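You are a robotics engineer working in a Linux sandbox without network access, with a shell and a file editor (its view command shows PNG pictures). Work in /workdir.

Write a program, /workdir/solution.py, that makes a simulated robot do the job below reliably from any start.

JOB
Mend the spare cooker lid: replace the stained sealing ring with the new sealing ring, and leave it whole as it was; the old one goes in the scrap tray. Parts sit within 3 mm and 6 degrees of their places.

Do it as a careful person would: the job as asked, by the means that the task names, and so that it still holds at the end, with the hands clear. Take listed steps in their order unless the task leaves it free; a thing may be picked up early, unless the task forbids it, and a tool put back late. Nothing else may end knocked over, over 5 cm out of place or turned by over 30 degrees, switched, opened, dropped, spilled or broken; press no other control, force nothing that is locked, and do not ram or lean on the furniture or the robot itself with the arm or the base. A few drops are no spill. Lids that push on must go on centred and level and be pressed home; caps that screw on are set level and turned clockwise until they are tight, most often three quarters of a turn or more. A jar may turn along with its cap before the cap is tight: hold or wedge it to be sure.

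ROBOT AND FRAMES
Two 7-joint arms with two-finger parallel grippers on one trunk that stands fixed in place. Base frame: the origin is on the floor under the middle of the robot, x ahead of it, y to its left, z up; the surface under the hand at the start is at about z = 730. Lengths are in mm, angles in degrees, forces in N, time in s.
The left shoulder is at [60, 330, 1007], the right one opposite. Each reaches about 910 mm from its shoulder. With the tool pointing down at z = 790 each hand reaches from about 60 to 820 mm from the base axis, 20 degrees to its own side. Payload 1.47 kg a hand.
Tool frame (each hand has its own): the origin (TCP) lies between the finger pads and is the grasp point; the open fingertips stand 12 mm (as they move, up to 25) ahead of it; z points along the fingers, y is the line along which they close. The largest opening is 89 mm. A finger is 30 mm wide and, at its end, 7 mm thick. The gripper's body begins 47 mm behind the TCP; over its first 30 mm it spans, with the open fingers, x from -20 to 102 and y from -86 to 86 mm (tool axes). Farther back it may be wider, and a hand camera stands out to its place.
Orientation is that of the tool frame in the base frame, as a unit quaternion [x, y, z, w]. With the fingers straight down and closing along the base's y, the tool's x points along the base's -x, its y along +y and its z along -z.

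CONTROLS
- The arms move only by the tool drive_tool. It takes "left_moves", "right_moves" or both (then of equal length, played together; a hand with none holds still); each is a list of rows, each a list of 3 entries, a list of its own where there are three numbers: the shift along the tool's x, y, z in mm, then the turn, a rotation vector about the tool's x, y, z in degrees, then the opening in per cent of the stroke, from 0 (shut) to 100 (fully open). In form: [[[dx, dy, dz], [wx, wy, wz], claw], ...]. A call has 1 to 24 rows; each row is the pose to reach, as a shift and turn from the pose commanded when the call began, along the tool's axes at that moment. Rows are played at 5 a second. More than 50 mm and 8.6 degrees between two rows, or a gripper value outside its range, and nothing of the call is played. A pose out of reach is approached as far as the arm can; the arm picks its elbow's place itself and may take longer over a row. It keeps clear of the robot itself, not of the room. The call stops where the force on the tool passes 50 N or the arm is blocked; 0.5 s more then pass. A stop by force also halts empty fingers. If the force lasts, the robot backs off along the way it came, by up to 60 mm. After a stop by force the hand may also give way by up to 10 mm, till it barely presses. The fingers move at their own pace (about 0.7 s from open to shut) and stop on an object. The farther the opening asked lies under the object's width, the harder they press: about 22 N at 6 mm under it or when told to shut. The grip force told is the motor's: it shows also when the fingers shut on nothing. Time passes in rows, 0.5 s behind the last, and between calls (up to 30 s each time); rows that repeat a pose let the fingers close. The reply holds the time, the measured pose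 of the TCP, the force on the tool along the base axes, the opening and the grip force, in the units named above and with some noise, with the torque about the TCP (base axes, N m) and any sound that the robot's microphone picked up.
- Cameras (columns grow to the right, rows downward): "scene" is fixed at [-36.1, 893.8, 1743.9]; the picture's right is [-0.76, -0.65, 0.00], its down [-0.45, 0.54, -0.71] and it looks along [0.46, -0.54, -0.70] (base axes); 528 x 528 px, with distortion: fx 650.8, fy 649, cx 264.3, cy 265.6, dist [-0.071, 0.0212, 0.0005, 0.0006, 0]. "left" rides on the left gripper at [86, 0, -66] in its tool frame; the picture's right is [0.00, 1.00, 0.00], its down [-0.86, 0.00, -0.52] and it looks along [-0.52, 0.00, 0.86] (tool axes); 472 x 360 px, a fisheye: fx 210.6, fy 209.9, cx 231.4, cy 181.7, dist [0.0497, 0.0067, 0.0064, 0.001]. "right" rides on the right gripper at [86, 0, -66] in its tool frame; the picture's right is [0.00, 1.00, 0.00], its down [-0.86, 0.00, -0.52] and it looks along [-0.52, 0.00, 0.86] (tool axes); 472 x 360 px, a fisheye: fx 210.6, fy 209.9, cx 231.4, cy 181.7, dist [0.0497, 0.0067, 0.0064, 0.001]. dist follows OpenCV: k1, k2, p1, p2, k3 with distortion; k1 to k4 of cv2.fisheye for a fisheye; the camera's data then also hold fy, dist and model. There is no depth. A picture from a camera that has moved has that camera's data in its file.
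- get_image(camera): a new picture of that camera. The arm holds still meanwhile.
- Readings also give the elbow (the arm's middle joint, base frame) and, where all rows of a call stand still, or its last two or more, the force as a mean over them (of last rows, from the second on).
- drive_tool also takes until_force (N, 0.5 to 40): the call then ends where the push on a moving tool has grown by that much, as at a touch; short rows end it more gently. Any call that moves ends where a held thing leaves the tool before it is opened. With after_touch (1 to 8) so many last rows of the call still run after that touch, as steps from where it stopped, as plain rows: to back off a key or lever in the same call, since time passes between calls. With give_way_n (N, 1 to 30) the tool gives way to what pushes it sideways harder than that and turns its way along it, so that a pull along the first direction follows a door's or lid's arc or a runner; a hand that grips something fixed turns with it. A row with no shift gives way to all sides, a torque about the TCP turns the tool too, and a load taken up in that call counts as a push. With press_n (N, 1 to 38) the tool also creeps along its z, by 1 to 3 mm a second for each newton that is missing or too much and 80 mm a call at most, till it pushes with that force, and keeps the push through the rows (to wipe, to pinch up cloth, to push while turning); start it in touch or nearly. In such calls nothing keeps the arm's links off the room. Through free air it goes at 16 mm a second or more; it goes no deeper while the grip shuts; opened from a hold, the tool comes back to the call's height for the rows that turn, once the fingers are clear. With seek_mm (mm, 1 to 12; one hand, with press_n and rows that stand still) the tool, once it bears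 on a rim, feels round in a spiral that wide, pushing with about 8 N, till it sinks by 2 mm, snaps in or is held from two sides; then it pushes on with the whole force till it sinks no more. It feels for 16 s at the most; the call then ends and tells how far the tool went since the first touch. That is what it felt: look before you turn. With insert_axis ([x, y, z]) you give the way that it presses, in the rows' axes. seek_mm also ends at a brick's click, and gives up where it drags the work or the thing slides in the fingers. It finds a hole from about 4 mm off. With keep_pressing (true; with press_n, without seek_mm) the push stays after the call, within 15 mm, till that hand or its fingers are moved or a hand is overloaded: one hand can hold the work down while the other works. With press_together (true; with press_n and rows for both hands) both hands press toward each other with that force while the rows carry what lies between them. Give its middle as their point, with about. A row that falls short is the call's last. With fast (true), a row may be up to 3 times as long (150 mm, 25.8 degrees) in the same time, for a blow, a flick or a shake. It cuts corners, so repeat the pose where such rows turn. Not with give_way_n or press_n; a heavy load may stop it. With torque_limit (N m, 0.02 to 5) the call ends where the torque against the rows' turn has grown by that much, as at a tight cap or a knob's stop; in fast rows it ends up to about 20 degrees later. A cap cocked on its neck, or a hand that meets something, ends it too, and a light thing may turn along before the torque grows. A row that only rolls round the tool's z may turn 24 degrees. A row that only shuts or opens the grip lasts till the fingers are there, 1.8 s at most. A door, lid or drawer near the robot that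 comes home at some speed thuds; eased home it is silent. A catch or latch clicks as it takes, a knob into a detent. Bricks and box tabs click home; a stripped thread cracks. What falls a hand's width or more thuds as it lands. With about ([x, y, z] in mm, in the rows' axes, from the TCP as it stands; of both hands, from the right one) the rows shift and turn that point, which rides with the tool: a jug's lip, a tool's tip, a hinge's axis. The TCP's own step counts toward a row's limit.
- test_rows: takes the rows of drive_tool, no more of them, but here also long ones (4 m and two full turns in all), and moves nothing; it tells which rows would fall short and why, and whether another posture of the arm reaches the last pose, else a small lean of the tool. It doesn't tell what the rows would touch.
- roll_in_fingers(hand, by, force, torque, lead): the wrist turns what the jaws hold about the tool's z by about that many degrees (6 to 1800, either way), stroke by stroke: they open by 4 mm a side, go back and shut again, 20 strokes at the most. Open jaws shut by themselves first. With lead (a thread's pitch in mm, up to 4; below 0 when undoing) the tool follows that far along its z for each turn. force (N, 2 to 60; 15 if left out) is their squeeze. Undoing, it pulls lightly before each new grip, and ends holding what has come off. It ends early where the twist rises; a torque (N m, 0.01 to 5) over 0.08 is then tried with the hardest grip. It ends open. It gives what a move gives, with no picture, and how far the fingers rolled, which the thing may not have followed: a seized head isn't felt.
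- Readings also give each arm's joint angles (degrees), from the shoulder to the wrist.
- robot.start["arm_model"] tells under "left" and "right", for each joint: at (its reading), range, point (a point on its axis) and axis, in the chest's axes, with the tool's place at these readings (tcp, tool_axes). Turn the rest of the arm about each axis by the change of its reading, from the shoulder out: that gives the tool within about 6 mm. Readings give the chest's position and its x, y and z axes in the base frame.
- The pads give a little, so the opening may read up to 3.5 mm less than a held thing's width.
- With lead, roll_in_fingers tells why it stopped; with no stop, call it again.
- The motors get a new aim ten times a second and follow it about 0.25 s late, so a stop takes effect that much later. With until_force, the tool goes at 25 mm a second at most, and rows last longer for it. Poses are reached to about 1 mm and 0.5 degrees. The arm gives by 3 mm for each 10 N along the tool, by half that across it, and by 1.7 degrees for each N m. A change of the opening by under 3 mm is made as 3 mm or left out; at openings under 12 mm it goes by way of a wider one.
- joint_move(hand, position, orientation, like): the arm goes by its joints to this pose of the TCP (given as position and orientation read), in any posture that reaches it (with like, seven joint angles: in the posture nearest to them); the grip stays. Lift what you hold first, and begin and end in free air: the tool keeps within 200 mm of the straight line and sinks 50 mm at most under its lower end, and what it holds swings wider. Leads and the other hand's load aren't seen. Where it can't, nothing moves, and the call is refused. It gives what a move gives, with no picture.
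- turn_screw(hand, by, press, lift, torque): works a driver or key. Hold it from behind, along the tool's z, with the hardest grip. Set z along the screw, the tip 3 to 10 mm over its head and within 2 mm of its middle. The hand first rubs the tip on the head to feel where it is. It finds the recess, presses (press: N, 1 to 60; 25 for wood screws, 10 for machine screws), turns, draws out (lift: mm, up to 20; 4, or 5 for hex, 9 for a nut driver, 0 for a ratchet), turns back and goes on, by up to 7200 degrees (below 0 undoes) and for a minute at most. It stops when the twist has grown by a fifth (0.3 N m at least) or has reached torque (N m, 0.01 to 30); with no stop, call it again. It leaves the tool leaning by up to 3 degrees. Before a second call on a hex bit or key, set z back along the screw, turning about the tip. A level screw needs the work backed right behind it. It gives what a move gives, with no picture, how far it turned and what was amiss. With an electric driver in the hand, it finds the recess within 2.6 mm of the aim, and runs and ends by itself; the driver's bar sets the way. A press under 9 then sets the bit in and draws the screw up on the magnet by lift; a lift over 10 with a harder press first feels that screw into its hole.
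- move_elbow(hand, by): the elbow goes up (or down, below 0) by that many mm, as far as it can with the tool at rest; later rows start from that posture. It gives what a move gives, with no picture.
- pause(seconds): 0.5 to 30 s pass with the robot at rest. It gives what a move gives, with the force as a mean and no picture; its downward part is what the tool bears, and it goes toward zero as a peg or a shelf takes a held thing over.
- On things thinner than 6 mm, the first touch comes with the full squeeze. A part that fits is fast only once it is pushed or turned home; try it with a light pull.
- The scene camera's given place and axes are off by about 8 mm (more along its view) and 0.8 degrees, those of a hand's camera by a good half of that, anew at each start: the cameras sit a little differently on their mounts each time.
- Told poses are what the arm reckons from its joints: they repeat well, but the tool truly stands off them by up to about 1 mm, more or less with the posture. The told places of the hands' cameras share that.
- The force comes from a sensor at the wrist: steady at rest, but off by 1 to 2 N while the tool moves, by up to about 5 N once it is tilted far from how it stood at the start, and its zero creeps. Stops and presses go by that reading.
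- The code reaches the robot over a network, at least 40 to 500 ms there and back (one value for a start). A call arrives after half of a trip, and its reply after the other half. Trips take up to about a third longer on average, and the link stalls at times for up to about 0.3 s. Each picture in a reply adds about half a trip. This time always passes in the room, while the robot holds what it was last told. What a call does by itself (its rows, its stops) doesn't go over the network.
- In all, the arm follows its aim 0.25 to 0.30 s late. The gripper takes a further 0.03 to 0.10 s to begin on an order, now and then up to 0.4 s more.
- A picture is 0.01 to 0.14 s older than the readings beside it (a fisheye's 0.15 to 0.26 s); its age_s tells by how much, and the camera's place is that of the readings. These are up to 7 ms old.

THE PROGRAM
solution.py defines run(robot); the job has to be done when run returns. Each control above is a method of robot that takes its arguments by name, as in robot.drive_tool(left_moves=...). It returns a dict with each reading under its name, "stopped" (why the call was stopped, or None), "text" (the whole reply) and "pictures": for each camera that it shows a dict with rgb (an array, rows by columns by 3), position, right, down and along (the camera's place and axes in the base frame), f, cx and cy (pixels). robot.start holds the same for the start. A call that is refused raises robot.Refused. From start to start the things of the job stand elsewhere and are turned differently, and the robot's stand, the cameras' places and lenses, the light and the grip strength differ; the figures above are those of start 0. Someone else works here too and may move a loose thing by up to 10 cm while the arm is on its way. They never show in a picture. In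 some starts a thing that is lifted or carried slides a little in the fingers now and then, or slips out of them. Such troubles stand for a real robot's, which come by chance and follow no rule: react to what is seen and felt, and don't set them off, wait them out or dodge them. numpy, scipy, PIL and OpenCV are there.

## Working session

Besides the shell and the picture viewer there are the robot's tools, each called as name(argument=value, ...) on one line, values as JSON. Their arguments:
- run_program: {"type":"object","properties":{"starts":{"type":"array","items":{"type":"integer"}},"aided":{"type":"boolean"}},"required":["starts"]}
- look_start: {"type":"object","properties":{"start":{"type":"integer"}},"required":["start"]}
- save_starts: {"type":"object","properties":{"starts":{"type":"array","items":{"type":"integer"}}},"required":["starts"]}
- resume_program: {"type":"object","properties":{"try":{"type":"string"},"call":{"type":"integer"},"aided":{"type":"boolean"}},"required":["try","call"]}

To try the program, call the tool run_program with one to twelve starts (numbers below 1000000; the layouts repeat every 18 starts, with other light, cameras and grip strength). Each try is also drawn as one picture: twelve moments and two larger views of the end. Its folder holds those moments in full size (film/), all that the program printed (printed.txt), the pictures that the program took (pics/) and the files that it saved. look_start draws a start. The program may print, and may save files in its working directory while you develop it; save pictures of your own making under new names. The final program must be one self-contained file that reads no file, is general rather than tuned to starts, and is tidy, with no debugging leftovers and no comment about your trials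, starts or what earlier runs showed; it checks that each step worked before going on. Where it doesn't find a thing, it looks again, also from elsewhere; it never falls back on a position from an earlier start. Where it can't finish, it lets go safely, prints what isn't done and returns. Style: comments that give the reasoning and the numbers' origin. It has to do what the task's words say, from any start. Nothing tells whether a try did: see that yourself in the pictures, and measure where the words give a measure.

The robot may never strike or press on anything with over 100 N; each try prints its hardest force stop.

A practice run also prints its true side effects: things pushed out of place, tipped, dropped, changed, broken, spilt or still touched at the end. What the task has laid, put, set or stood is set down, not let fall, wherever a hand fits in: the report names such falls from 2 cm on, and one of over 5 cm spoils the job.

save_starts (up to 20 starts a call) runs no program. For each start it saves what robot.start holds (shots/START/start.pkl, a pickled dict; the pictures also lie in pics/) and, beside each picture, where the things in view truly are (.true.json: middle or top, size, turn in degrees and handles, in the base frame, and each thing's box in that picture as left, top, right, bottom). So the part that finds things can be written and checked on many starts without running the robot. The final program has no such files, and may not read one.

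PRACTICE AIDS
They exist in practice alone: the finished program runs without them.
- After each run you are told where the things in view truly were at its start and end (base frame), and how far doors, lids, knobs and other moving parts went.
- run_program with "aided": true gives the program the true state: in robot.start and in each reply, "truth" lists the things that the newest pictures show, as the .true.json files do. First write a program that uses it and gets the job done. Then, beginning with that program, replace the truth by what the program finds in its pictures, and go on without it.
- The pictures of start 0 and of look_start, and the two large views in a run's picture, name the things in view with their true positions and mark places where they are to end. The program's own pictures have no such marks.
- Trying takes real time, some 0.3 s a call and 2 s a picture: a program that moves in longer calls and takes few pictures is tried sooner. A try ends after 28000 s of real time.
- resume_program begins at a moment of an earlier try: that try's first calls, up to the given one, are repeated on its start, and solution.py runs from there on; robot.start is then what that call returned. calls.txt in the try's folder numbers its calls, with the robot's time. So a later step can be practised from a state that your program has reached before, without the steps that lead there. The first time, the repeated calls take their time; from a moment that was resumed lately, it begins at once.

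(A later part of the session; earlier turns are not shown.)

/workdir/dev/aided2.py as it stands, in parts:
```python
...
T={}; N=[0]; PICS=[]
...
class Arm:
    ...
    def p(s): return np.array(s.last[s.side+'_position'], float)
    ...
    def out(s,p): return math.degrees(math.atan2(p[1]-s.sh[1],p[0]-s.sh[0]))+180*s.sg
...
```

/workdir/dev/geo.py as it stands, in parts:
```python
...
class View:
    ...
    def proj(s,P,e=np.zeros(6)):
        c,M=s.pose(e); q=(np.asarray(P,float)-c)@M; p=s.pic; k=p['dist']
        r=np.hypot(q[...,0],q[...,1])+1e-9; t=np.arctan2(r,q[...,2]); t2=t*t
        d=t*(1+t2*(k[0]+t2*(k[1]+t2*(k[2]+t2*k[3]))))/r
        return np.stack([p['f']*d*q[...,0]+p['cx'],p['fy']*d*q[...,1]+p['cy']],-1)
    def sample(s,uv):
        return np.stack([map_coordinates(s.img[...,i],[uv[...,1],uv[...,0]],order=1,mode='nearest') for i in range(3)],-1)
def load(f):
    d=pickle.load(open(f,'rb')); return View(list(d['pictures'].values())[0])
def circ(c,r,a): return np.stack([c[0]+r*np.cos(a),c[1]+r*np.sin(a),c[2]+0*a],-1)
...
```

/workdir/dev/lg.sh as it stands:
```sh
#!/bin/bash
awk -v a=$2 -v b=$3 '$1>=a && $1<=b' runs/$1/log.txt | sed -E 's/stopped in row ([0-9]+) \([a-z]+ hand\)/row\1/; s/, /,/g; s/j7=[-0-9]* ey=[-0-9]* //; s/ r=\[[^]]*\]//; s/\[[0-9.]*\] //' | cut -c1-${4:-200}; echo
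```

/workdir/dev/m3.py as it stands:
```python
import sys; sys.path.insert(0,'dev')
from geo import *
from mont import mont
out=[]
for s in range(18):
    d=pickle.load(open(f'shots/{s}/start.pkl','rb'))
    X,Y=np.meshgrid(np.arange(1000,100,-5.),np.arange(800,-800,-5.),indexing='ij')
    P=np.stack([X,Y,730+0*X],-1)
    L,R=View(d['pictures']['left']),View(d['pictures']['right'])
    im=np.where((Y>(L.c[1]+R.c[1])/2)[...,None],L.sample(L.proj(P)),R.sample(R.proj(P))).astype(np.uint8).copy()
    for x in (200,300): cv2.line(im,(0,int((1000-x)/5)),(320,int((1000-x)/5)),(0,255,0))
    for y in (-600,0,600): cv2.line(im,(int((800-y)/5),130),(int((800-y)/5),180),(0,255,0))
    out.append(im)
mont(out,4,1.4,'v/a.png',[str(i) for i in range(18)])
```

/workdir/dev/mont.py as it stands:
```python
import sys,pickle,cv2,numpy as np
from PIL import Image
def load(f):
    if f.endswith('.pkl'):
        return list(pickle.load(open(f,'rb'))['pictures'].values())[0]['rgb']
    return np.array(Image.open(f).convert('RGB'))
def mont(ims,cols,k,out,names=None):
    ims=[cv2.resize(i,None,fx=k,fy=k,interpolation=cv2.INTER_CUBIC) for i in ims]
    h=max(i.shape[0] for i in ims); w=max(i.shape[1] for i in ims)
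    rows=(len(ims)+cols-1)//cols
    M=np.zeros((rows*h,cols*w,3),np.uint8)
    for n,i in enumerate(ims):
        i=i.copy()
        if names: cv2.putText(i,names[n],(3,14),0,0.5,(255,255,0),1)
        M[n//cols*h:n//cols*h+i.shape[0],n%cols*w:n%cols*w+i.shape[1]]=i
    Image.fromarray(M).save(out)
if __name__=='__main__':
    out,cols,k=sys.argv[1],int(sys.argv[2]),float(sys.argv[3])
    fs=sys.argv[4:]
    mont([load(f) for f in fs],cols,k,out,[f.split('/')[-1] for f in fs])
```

View /workdir/v/a.png

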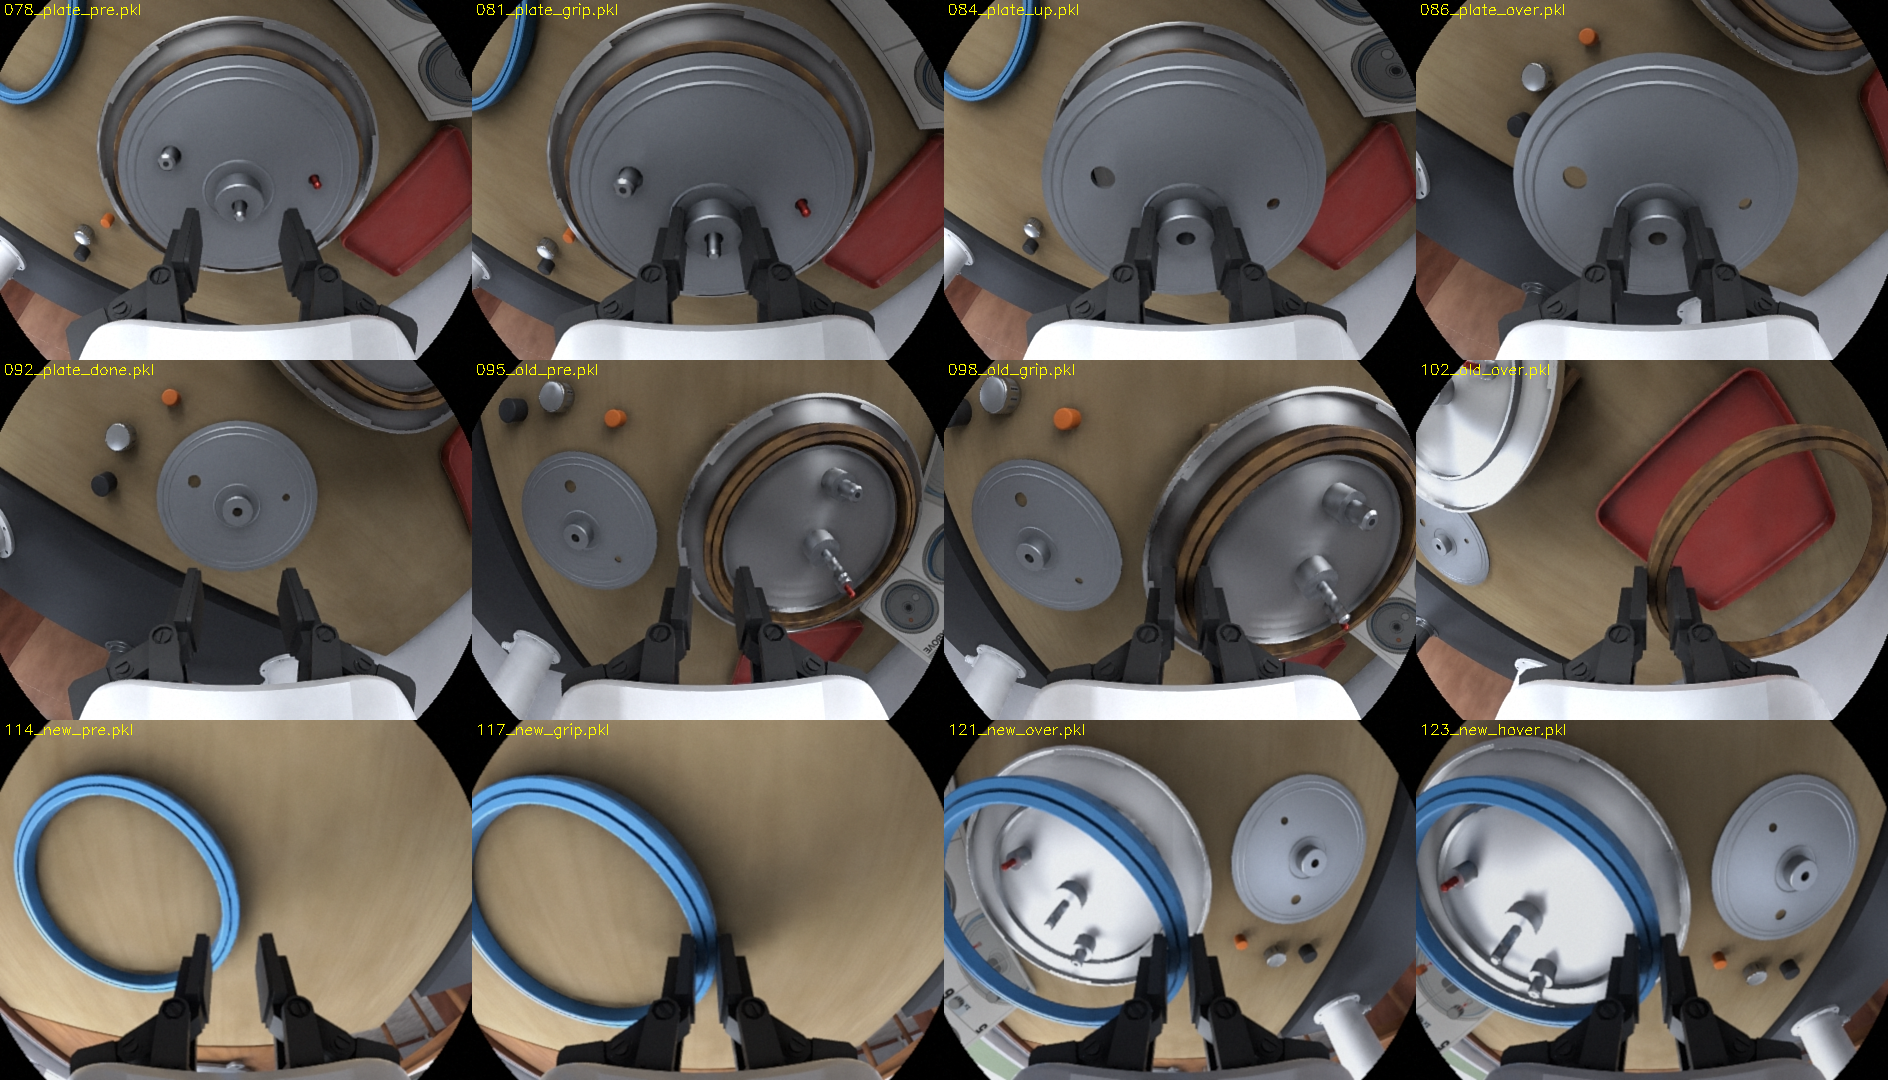

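View /workdir/v/b.png

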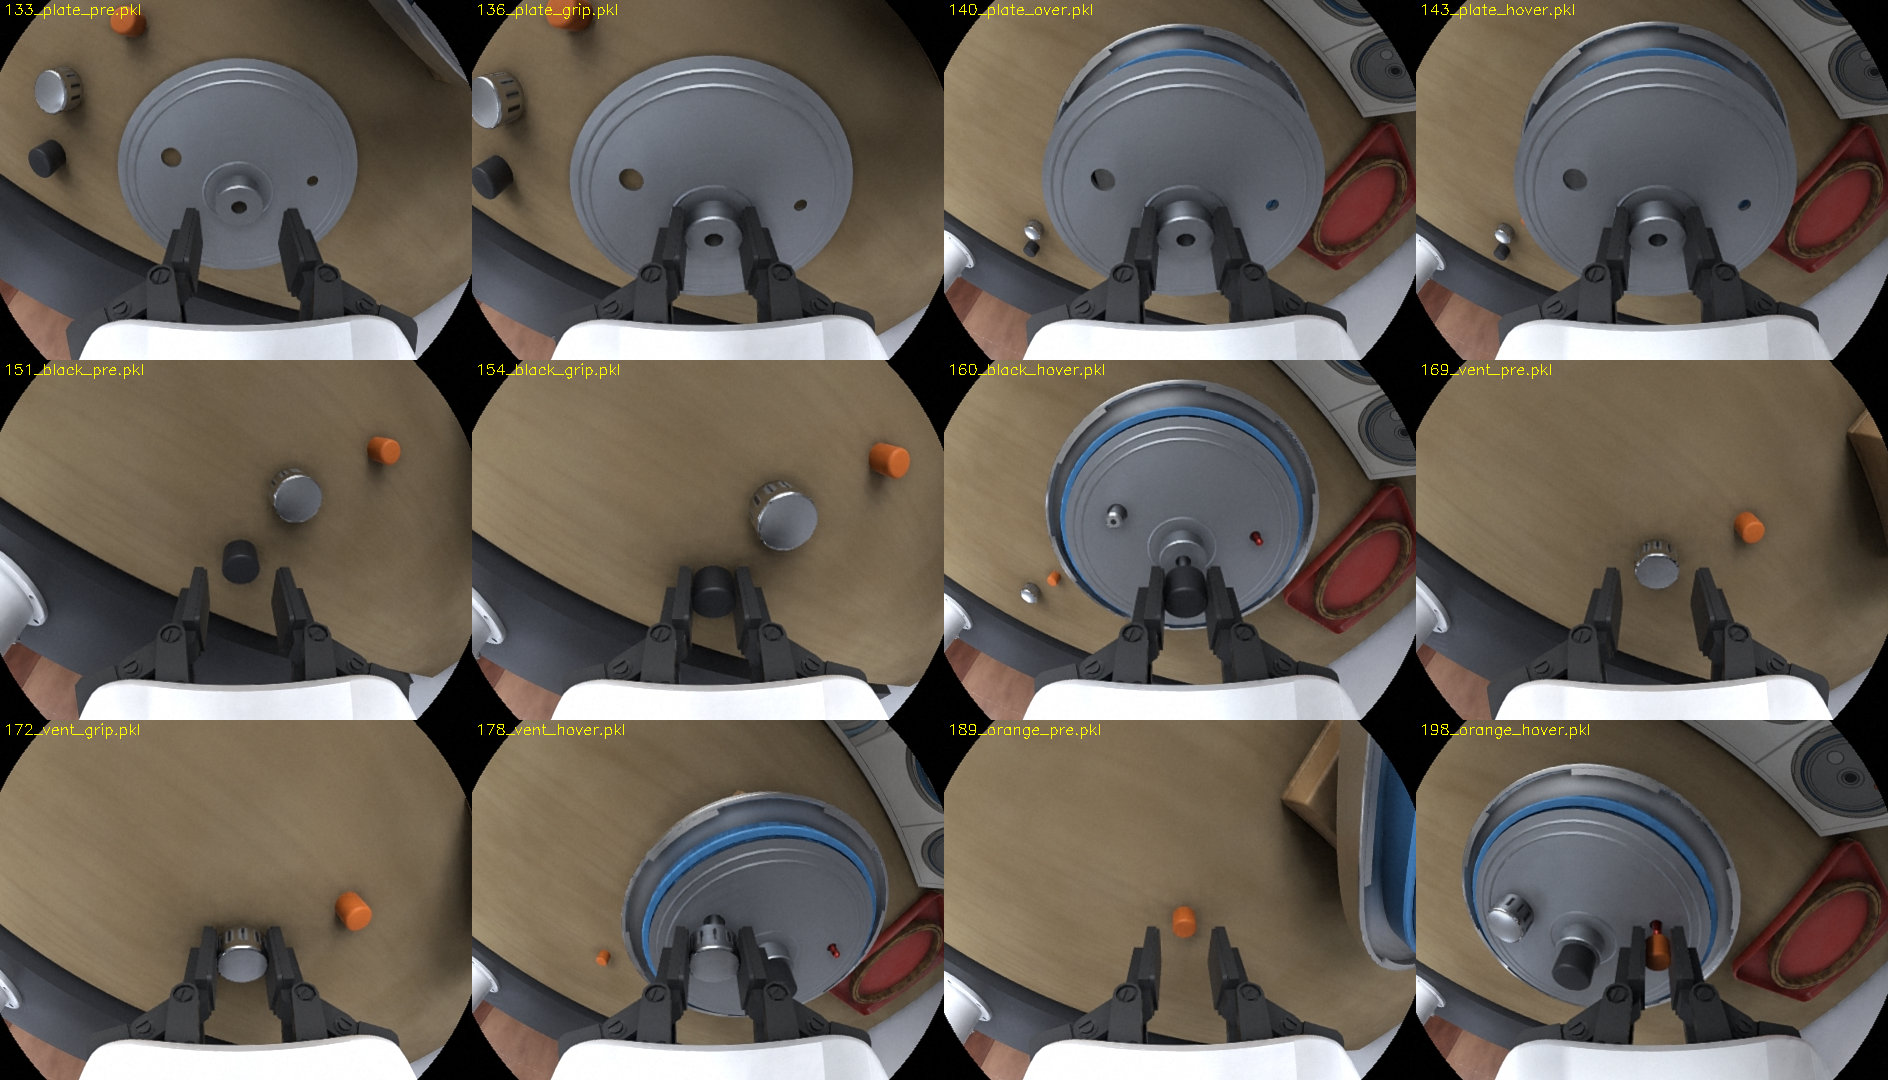

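```bash
cd /workdir; for d in runs/008_* runs/010_*; do echo "== $d"; grep -hE "TROUBLE|MOVED|LOST|NOSNAP|NOFIT" $d/printed.txt | cut -c1-150; done; dev/lg.sh 010_start5 129 206 170
```

```text
== runs/008_start1
NOFIT plate
NOFIT black
NOSNAP black
TROUBLE vent hover call 213 off=[-1.6, -0.9, -1.3] tilt=1 w=29.1
NOFIT vent
NOSNAP vent
NOFIT orange
NOSNAP orange
== runs/008_start15
TROUBLE orange over call 205 off=[3.3, 128.0, 124.5] tilt=90 w=0.0
LOST orange ([535.0, 357.0, 738.0], 1.0, 90)
== runs/008_start16
== runs/008_start2
TROUBLE orange up call 37 off=[0.8, 0.8, 13.3] tilt=0 w=0.0
TROUBLE orange over call 39 off=[-316.7, 224.1, -1.5] tilt=0 w=0.0
LOST orange ([690.0, -100.0, 815.0], -90.0, 0)
== runs/008_start3
== runs/008_start4
TROUBLE orange up call 199 off=[-0.2, 0.2, 107.9] tilt=0 w=0.0
TROUBLE orange over call 201 off=[287.9, -264.0, 2.8] tilt=0 w=0.0
LOST orange ([260.0, -260.0, 738.0], -89.0, 0)
== runs/010_start1
NOFIT orange
== runs/010_start10
TROUBLE black over call 158 off=[0.1, 0.2, -3.2] dyaw=-0 tilt=0 w=25.5
TROUBLE vent over call 176 off=[0.2, 0.1, -0.0] dyaw=4 tilt=0 w=29.7
NOSNAP orange
== runs/010_start14
MOVED black [251. 120. 740.] [273. 203. 740.] 151
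TROUBLE black over call 162 off=[-1.7, -6.5, 0.5] dyaw=0 tilt=7 w=25.2
TROUBLE black hover call 164 off=[3.1, 3.2, -1.2] dyaw=1 tilt=13 w=25.2
NOFIT black
NOSNAP black
NOFIT orange
NOSNAP orange
== runs/010_start15
TROUBLE vent over call 180 off=[-0.3, -0.9, -2.7] dyaw=-0 tilt=1 w=29.1
NOSNAP vent
== runs/010_start17
TROUBLE black over call 69 off=[-0.3, -0.2, -0.4] dyaw=-5 tilt=0 w=25.6
MOVED black [350. -39. 740.] [396.  -6. 740.] 151
TROUBLE black up call 160 off=[0.4, -0.8, 35.0] dyaw=0 tilt=0 w=0.0
TROUBLE black over call 162 off=[-199.0, 189.1, 73.8] dyaw=-0 tilt=0 w=0.0
LOST black ([395.0, -10.0, 740.0], -98.0, 0)
== runs/010_start19
TROUBLE plate over call 86 off=[-21.1, -2.7, 82.6] dyaw=1 tilt=23 w=0.0
LOST plate ([511.0, -77.0, 776.0], -89.0, 23)
== runs/010_start2
NOFIT orange
== runs/010_start5
== runs/010_start6
TROUBLE old over call 102 off=[-1.0, 0.0, 4.2] dyaw=1 tilt=2 w=13.2
NOFIT orange
== runs/010_start7
TROUBLE plate over call 86 off=[-0.1, -0.1, 4.1] dyaw=0 tilt=0 w=31.3
TROUBLE plate over call 140 off=[-0.6, -0.0, 6.3] dyaw=-0 tilt=0 w=31.3
TROUBLE vent over call 176 off=[-1.5, -0.3, 1.9] dyaw=0 tilt=0 w=29.2
== runs/010_start8
NOSNAP orange
== runs/010_start9
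MOVED plate [306. -30. 740.] [273. -91. 739.] 133
NOSNAP orange
129 l  p=[458.0,-10.1,919.3] f=[0.0,-0.1,-0.3] w=22.1   
130 l  p=[398.5,259.2,980.3] f=[0.4,0.2,-0.6] w=88.8   
131 r  p=[305.5,-31.1,884.9] f=[-0.8,-0.5,0.0] w=48.5   
132 r  p=[305.1,-30.1,791.4] f=[-0.2,-0.6,-0.2] w=48.5   
133 pic plate_pre 
134 r  p=[305.5,-30.8,760.5] f=[-0.4,-0.6,-0.1] w=48.5   
135 r grip p=[305.5,-30.7,760.8] f=[-0.9,-1.0,0.4] w=33.1   plate:306,-31,740/-90/0
136 pic plate_grip plate:306,-31,740/-89/0
137 r  p=[305.4,-29.8,882.5] f=[-0.4,-0.7,-1.5] w=33.1   plate:305,-30,861/-89/0
138 pic plate_up plate:306,-30,861/-89/0
139 r  p=[549.6,-10.0,881.4] f=[-0.4,-0.3,-1.0] w=33.1   plate:550,-11,860/-90/0
140 pic plate_over 
141 r  p=[549.4,-10.4,881.2] f=[-0.5,-0.4,-1.4] w=33.1   
142 r  p=[549.3,-9.4,873.2] f=[-0.3,-0.5,-1.3] w=33.1   plate:550,-10,852/-90/0
143 pic plate_hover plate:549,-10,852/-90/0
144 r tap p=[550.1,-9.6,834.5] f=[-0.2,-0.3,0.0] w=33.1 row21: TOUCH  plate:550,-10,814/-90/0
145 pic plate_down 
146 r grip p=[550.1,-9.7,834.5] f=[-0.3,-0.8,0.0] w=46.3   
147 r  p=[549.8,-9.8,885.3] f=[-0.7,-0.5,-0.1] w=46.3   
148 pic plate_done 
149 r  p=[251.3,121.8,885.9] f=[-0.3,-0.7,-0.2] w=39.6   
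150 r  p=[250.9,120.6,788.7] f=[-0.8,-0.5,-0.2] w=39.6   
151 pic black_pre 
152 r  p=[251.0,120.4,758.1] f=[-0.3,-0.7,-0.3] w=39.6   
153 r grip p=[251.1,120.3,758.3] f=[-0.5,-0.6,-0.1] w=25.2   
154 pic black_grip 
155 r  p=[251.0,120.4,883.0] f=[-0.5,-0.7,-0.1] w=25.2   black:251,120,865/-90/0
156 pic black_up 
157 r  p=[550.2,-11.5,881.8] f=[-0.4,-0.7,0.0] w=25.2   black:550,-13,863/-90/0
158 pic black_over 
159 r  p=[549.7,-10.6,870.9] f=[-0.3,-0.8,-0.3] w=25.2   black:549,-12,853/-90/0
160 pic black_hover 
161 r tap p=[550.2,-10.2,853.1] f=[0.1,-0.4,1.0] w=25.2 row11: TOUCH  black:550,-11,835/-90/0
162 r press p=[550.7,-10.2,851.7] f=[-5.9,-4.8,15.6] w=25.2  ['heard: snap'] black:550,-11,833/-89/0
163 pic black_down 
164 r grip p=[550.7,-10.2,851.8] f=[-0.6,-0.8,0.2] w=38.4   
165 r  p=[550.1,-10.1,875.1] f=[-0.5,-0.7,-0.4] w=38.4   
166 pic black_done 
167 r  p=[309.7,118.9,879.6] f=[-0.2,-0.8,-0.4] w=43.7   
168 r  p=[309.1,120.2,783.2] f=[-0.6,-0.5,0.3] w=43.7   
169 pic vent_pre 
170 r  p=[308.3,119.8,753.9] f=[-0.9,-0.5,-0.1] w=43.7   
171 r grip p=[308.8,119.7,754.5] f=[-0.5,-0.7,0.1] w=29.5   vent:310,120,740/-90/1
172 pic vent_grip 
173 r  p=[309.6,119.4,881.1] f=[-0.4,-0.5,-0.3] w=29.5   vent:311,120,866/-90/1
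174 pic vent_up 
175 r  p=[549.1,45.4,879.8] f=[-0.6,-0.7,-0.2] w=29.5   vent:551,46,865/-89/1
176 pic vent_over vent:551,45,864/-90/1
177 r  p=[547.7,45.6,850.6] f=[-0.8,-0.8,-0.3] w=29.5   vent:549,46,836/-90/1
178 pic vent_hover 
179 r tap p=[548.3,45.5,841.8] f=[-0.3,-1.1,0.2] w=29.5 row7: TOUCH  vent:550,46,827/-90/1
180 r  p=[548.9,45.2,853.3] f=[-0.8,-0.7,-0.2] w=29.5   vent:551,45,839/-90/1
181 r tap p=[549.0,45.0,832.7] f=[-0.4,-0.7,0.3] w=29.5 row13: TOUCH  vent:550,45,818/-90/1
182 r press p=[550.2,45.8,831.2] f=[-6.1,-6.5,17.0] w=29.5  ['heard: snap'] new:552,-9,796/20/0 plate:551,-9,814/-90/0 black:551,-10,833/-90/0 vent:551,46,817/-89/0 lid:5
183 pic vent_down 
184 r grip p=[550.1,45.8,831.1] f=[-0.3,-0.7,0.1] w=41.5   
185 r  p=[548.7,45.8,874.6] f=[-0.6,-0.6,0.3] w=41.5   
186 pic vent_done 
187 r  p=[369.1,88.7,878.5] f=[-0.3,-1.1,-0.1] w=29.5   
188 r  p=[368.2,88.9,783.3] f=[-0.3,-0.7,0.1] w=29.5   
189 pic orange_pre 
190 r  p=[369.3,88.8,754.9] f=[-0.3,-0.5,-0.1] w=29.5   
191 r grip p=[369.3,88.7,755.0] f=[-0.4,-0.5,-0.1] w=13.7   orange:371,89,739/-90/0
192 pic orange_grip orange:370,89,739/-90/0
193 r  p=[369.8,89.1,881.2] f=[-0.5,-0.6,-0.3] w=13.7   orange:371,89,865/-90/0
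194 pic orange_up 
195 r  p=[590.6,-50.7,879.7] f=[-0.7,-0.5,-0.3] w=13.7   orange:591,-51,863/-90/0
196 pic orange_over orange:592,-51,863/-90/0
197 r  p=[589.5,-49.8,849.8] f=[-0.3,-0.9,0.1] w=15.1   orange:591,-50,834/-90/0
198 pic orange_hover 
199 r tap p=[590.0,-49.6,832.8] f=[-0.5,-1.0,0.4] w=15.6 row11: TOUCH  orange:591,-50,817/-90/0
200 r press p=[590.4,-49.9,831.6] f=[-7.3,-5.2,15.8] w=15.6  ['heard: snap'] black:551,-10,834/-90/0 vent:552,46,817/-89/0 orange:591,-50,815/-89/0
201 pic orange_down vent:551,46,817/-89/0
202 r grip p=[590.4,-49.9,831.6] f=[-0.6,-0.8,-0.1] w=27.6   plate:552,-9,814/-90/0 black:551,-10,833/-89/0
203 r  p=[589.9,-49.5,875.4] f=[-0.9,-0.7,0.2] w=27.6   
204 pic orange_done 
205 r  p=[519.6,-10.1,894.0] f=[-0.9,-0.6,0.2] w=88.8   
206 pic end 
```

```bash
cd /workdir; python3 dev/m3.py
```

```text
(no output)
```

View /workdir/v/a.png

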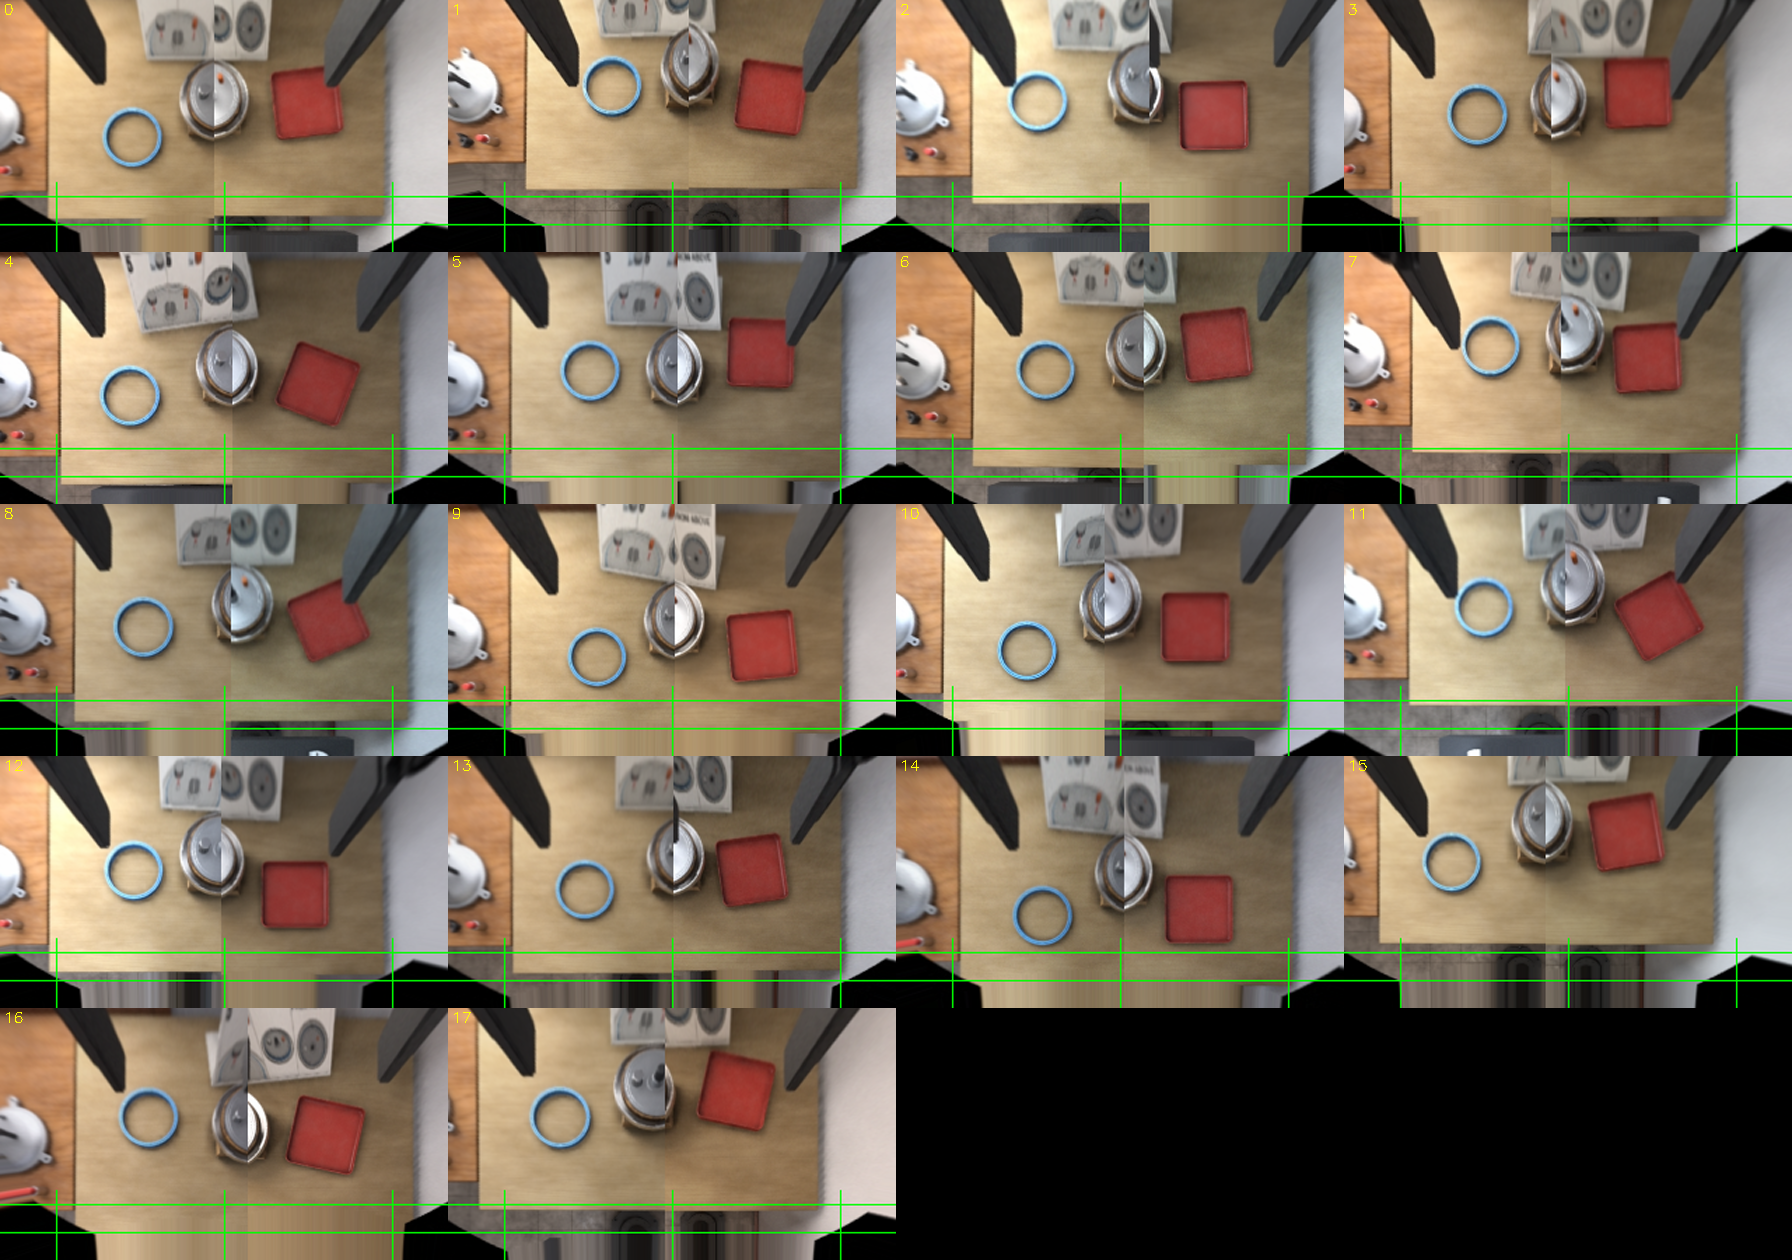

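```bash
cd /workdir; cat > dev/col.py <<'E'
import sys,glob; sys.path.insert(0,'dev')
from geo import *
import matplotlib; matplotlib.use('Agg'); import matplotlib.pyplot as plt
d=pickle.load(open('runs/010_start5/151_black_pre.pkl','rb')); p=list(d['pictures'].values())[0]
print({k:v for k,v in p.items() if k!='rgb'}, d['p'], d['R'], d['truth'])
for r in sorted(glob.glob('runs/010_*')):
    for n in ('cal?0','plate_done','old_pre','new_pre'):
        for f in sorted(glob.glob(f'{r}/*{n}.pkl'))[:1]:
            d=pickle.load(open(f,'rb')); v=load(f); T=d['truth']
            w=np.median(v.img[335:355,180:290].reshape(-1,3),0)
            def ch(c): c=np.median(c.reshape(-1,3),0); return f"{np.log(c[0]/c[1]):5.2f},{np.log(c[1]/c[2]):5.2f},{c[1]:3.0f}"
            a=np.linspace(0,6.28,40); out=[f[5:].ljust(32),'W',ch(w)]
            def ring(k,r,dz): 
                uv=v.proj(circ(np.array(T[k][0])+[0,0,dz],r,a)); ok=(uv[:,0]>10)&(uv[:,0]<460)&(uv[:,1]>0)&(uv[:,1]<300)
                if ok.sum()>5: out.extend([k,ch(v.sample(uv[ok]))])
            if n=='cal?0': ring('lid',170,-57); ring('plate',40,-7); ring('orange',2,8); ring('black',4,10)
            if n=='plate_done': ring('plate',120,-10); ring('plate',40,-7); ring('orange',2,8); ring('black',4,10); ring('vent',4,10)
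            if n=='old_pre': ring('old',97,8); ring('tray',30,-8)
            if n=='new_pre': ring('new',97,8);ring('new',50,-8)
            print(*out)
E
python3 dev/col.py
```

```text
Traceback (most recent call last):
  File "/workdir/dev/col.py", line 3, in <module>
    import matplotlib; matplotlib.use('Agg'); import matplotlib.pyplot as plt
    ^^^^^^^^^^^^^^^^^
ModuleNotFoundError: No module named 'matplotlib'
```

```bash
cd /workdir; sed -i '/matplotlib/d' dev/col.py; python3 dev/col.py | sed 's/010_start//; s/.pkl *//' 
```

```text
{'position': array([323.7, 168.6, 854.1]), 'right': array([ 5.399e-01, -8.418e-01,  7.000e-04]), 'down': array([-0.7177, -0.4599,  0.5227]), 'along': array([-0.4397, -0.2827, -0.8525]), 'f': 210.6, 'cx': 231.4, 'cy': 181.7, 'fy': 209.9, 'dist': array([0.0497, 0.0067, 0.0064, 0.001 ]), 'model': 'fisheye', 'age_s': 0.154} [250.9 120.6 788.7] [[ 0.84111465  0.54083707 -0.00462674]
 [ 0.5408131  -0.84112464 -0.00552572]
 [-0.00688018  0.00214556 -0.99997403]] {'new': ([551.0, -10.0, 796.0], 20.0, 0), 'plate': ([550.0, -10.0, 814.0], -90.0, 0), 'black': ([251.0, 120.0, 740.0], -90.0, 0), 'vent': ([310.0, 120.0, 739.0], -90.0, 0), 'orange': ([370.0, 89.0, 738.0], -90.0, 0), 'old': ([634.0, -318.0, 742.0], -137.0, 0), 'tray': ([633.0, -318.0, 734.0], -92.0, 0), 'lid': ([550.0, -11.0, 787.0], -90.0, 0)}
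1/006_call0W  0.05, 0.04,138 lid  0.18, 0.30,107 plate  0.01,-0.01,141 orange  0.65, 0.74,108 black  0.02,-0.04, 57
1/092_plate_doneW  0.01, 0.01,190 plate  0.17, 0.33,101 plate -0.00, 0.00,122 orange  0.61, 0.68,114 black  0.01,-0.00, 56 vent  0.02, 0.02,127
1/095_old_preW  0.02, 0.00,156 old  0.25, 0.27, 62 tray  0.88, 0.09, 49
1/114_new_preW  0.10, 0.15,112 new -0.41,-0.18,175 new  0.14, 0.28,158
10/006_calr0W  0.01,-0.06,135 lid  0.13, 0.22, 80 plate -0.02,-0.07,106 orange  0.65, 0.72, 90 black -0.02,-0.09, 45
10/092_plate_doneW  0.02,-0.04,144 plate  0.11, 0.23,131 plate -0.05,-0.07,155 orange  0.60, 0.66,111 black -0.06,-0.10, 60 vent -0.05,-0.08,157
10/097_old_preW  0.15, 0.22, 86 old  0.26, 0.25, 72 tray  0.09,-0.03, 35
10/116_new_preW  0.04, 0.07,115 new -0.40,-0.22,181 new  0.08, 0.21,149
14/006_call0W  0.06, 0.04,110 lid  0.16, 0.27,106 plate -0.03,-0.05,127 orange  0.24, 0.17, 79 black -0.02,-0.08, 50
14/092_plate_doneW  0.00,-0.02,156 plate  0.16, 0.27, 88 plate -0.03,-0.07,103 orange  0.60, 0.57, 99 black -0.01,-0.06, 46 vent -0.02,-0.05,143
14/095_old_preW  0.01,-0.01,158 old  0.20, 0.28, 67 tray  0.83, 0.03, 52
14/114_new_preW  0.09, 0.21, 93 new -0.31,-0.24,107 new  0.13, 0.26,126
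15/006_calr0W -0.05,-0.07, 40 lid  0.12, 0.28, 86 plate -0.04,-0.03,107 orange  0.63, 0.70, 89 black -0.05,-0.04, 46
15/092_plate_doneW -0.00,-0.02,208 plate  0.14, 0.29,128 plate -0.01,-0.00,161 orange  0.64, 0.72, 98 black -0.01,-0.04, 52 vent -0.01,-0.02,148
15/097_old_preW  0.11, 0.24, 83 old  0.22, 0.33, 69 tray -0.03,-0.04, 44
15/116_new_preW  0.04, 0.03,131 new -0.23, 0.04,185 new  0.13, 0.24,169
17/006_calr0W  0.07, 0.05,170 lid  0.23, 0.37, 80 plate  0.06, 0.03,108 orange  0.72, 0.81, 88 black  0.08, 0.03, 45
17/092_plate_doneW  0.30, 0.19,109 plate  0.17, 0.28,114 plate -0.02,-0.04,154 orange  0.66, 0.70, 94 black -0.00,-0.05, 49 vent -0.00,-0.03,135
17/097_old_preW  0.08, 0.06,166 old  0.31, 0.34, 66 tray  0.18, 0.08, 53
17/116_new_preW  0.31, 0.26,110 new -0.43,-0.24,156 new  0.14, 0.27,174
19/006_call0W  0.00,-0.01,167 lid  0.17, 0.30,101 plate -0.02,-0.02,141 orange  0.63, 0.69,105 black -0.02,-0.04, 59
2/006_call0W  0.13, 0.07,131 lid  0.11, 0.25,153 plate -0.04,-0.04,181 orange  0.53, 0.51,118 black -0.04,-0.06, 71
2/092_plate_doneW -0.03,-0.04,193 plate  0.14, 0.27,100 plate -0.04,-0.04,117 orange  0.61, 0.64,102 black -0.03,-0.04, 56 vent -0.01,-0.01,143
2/095_old_preW -0.02,-0.03,195 old  0.20, 0.27, 77 tray  0.84, 0.05, 59
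2/114_new_preW  0.14, 0.17,132 new -0.41,-0.14,160 new  0.10, 0.22,207
5/006_call0W  0.07, 0.00,110 lid  0.13, 0.24,115 plate -0.03,-0.07,133 orange  0.61, 0.67,108 black -0.05,-0.09, 57
5/092_plate_doneW -0.02,-0.03,247 plate  0.15, 0.26, 80 plate -0.04,-0.08, 95 orange  0.31, 0.37, 86 black  0.08, 0.06, 50 vent -0.03,-0.04,121
5/095_old_preW -0.02,-0.03,247 old  0.10, 0.17, 64 tray -0.02,-0.04, 54
5/114_new_preW  0.10, 0.20,100 new -0.49,-0.26,173 new  0.12, 0.23,148
6/006_call0W  0.05, 0.01,133 lid  0.17, 0.32,121 plate -0.00, 0.00,144 orange  0.66, 0.76,105 black -0.00,-0.02, 56
6/092_plate_doneW -0.05, 0.00,160 plate  0.09, 0.29,102 plate -0.09,-0.04,121 orange  0.13, 0.32,117 black -0.08,-0.02, 67 vent -0.06,-0.02,147
6/095_old_preW  0.03, 0.06,101 old  0.14, 0.30, 74 tray  0.75, 0.03, 55
6/114_new_preW  0.05, 0.05,140 new -0.28,-0.10,194 new  0.15, 0.30,166
7/006_call0W  0.04, 0.00,170 lid  0.18, 0.30,131 plate  0.02,-0.01,150 orange  0.19, 0.09,103 black  0.02,-0.03, 58
7/092_plate_doneW -0.02,-0.00,254 plate  0.12, 0.27,108 plate -0.04,-0.04,121 orange  0.17, 0.28,121 black -0.02,-0.02, 62 vent -0.03,-0.01,144
7/095_old_preW -0.02,-0.02,240 old  0.14, 0.17, 64 tray  0.47, 0.03, 38
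7/114_new_preW  0.06, 0.03,144 new -0.21, 0.00,186 new  0.16, 0.26,175
8/006_call0W  0.15, 0.06, 97 lid  0.12, 0.24,129 plate -0.03,-0.06,153 orange  0.60, 0.68,118 black -0.04,-0.09, 60
8/092_plate_doneW -0.09,-0.01,252 plate  0.09, 0.25, 97 plate -0.10,-0.07,120 orange  0.51, 0.62,119 black -0.08,-0.05, 64 vent -0.08,-0.05,171
8/095_old_preW -0.08,-0.05,240 old  0.05, 0.20, 69 tray -0.01,-0.06, 39
8/114_new_preW  0.20, 0.17, 92 new -0.50,-0.31,149 new  0.11, 0.21,168
9/006_call0W  0.02, 0.00,167 lid  0.15, 0.29,145 plate  0.00,-0.02,159 orange  0.61, 0.72,129 black  0.00,-0.03, 69
9/092_plate_doneW  0.03, 0.01,237 plate  0.20, 0.31,100 plate  0.02, 0.00,115 orange  0.63, 0.64,117 black  0.05, 0.00, 50 vent  0.03, 0.02,151
9/095_old_preW  0.02, 0.02,248 old  0.26, 0.37, 67 tray  0.86, 0.10, 56
9/114_new_preW  0.05, 0.02,129 new -0.25, 0.10,167 new  0.14, 0.29,151
```

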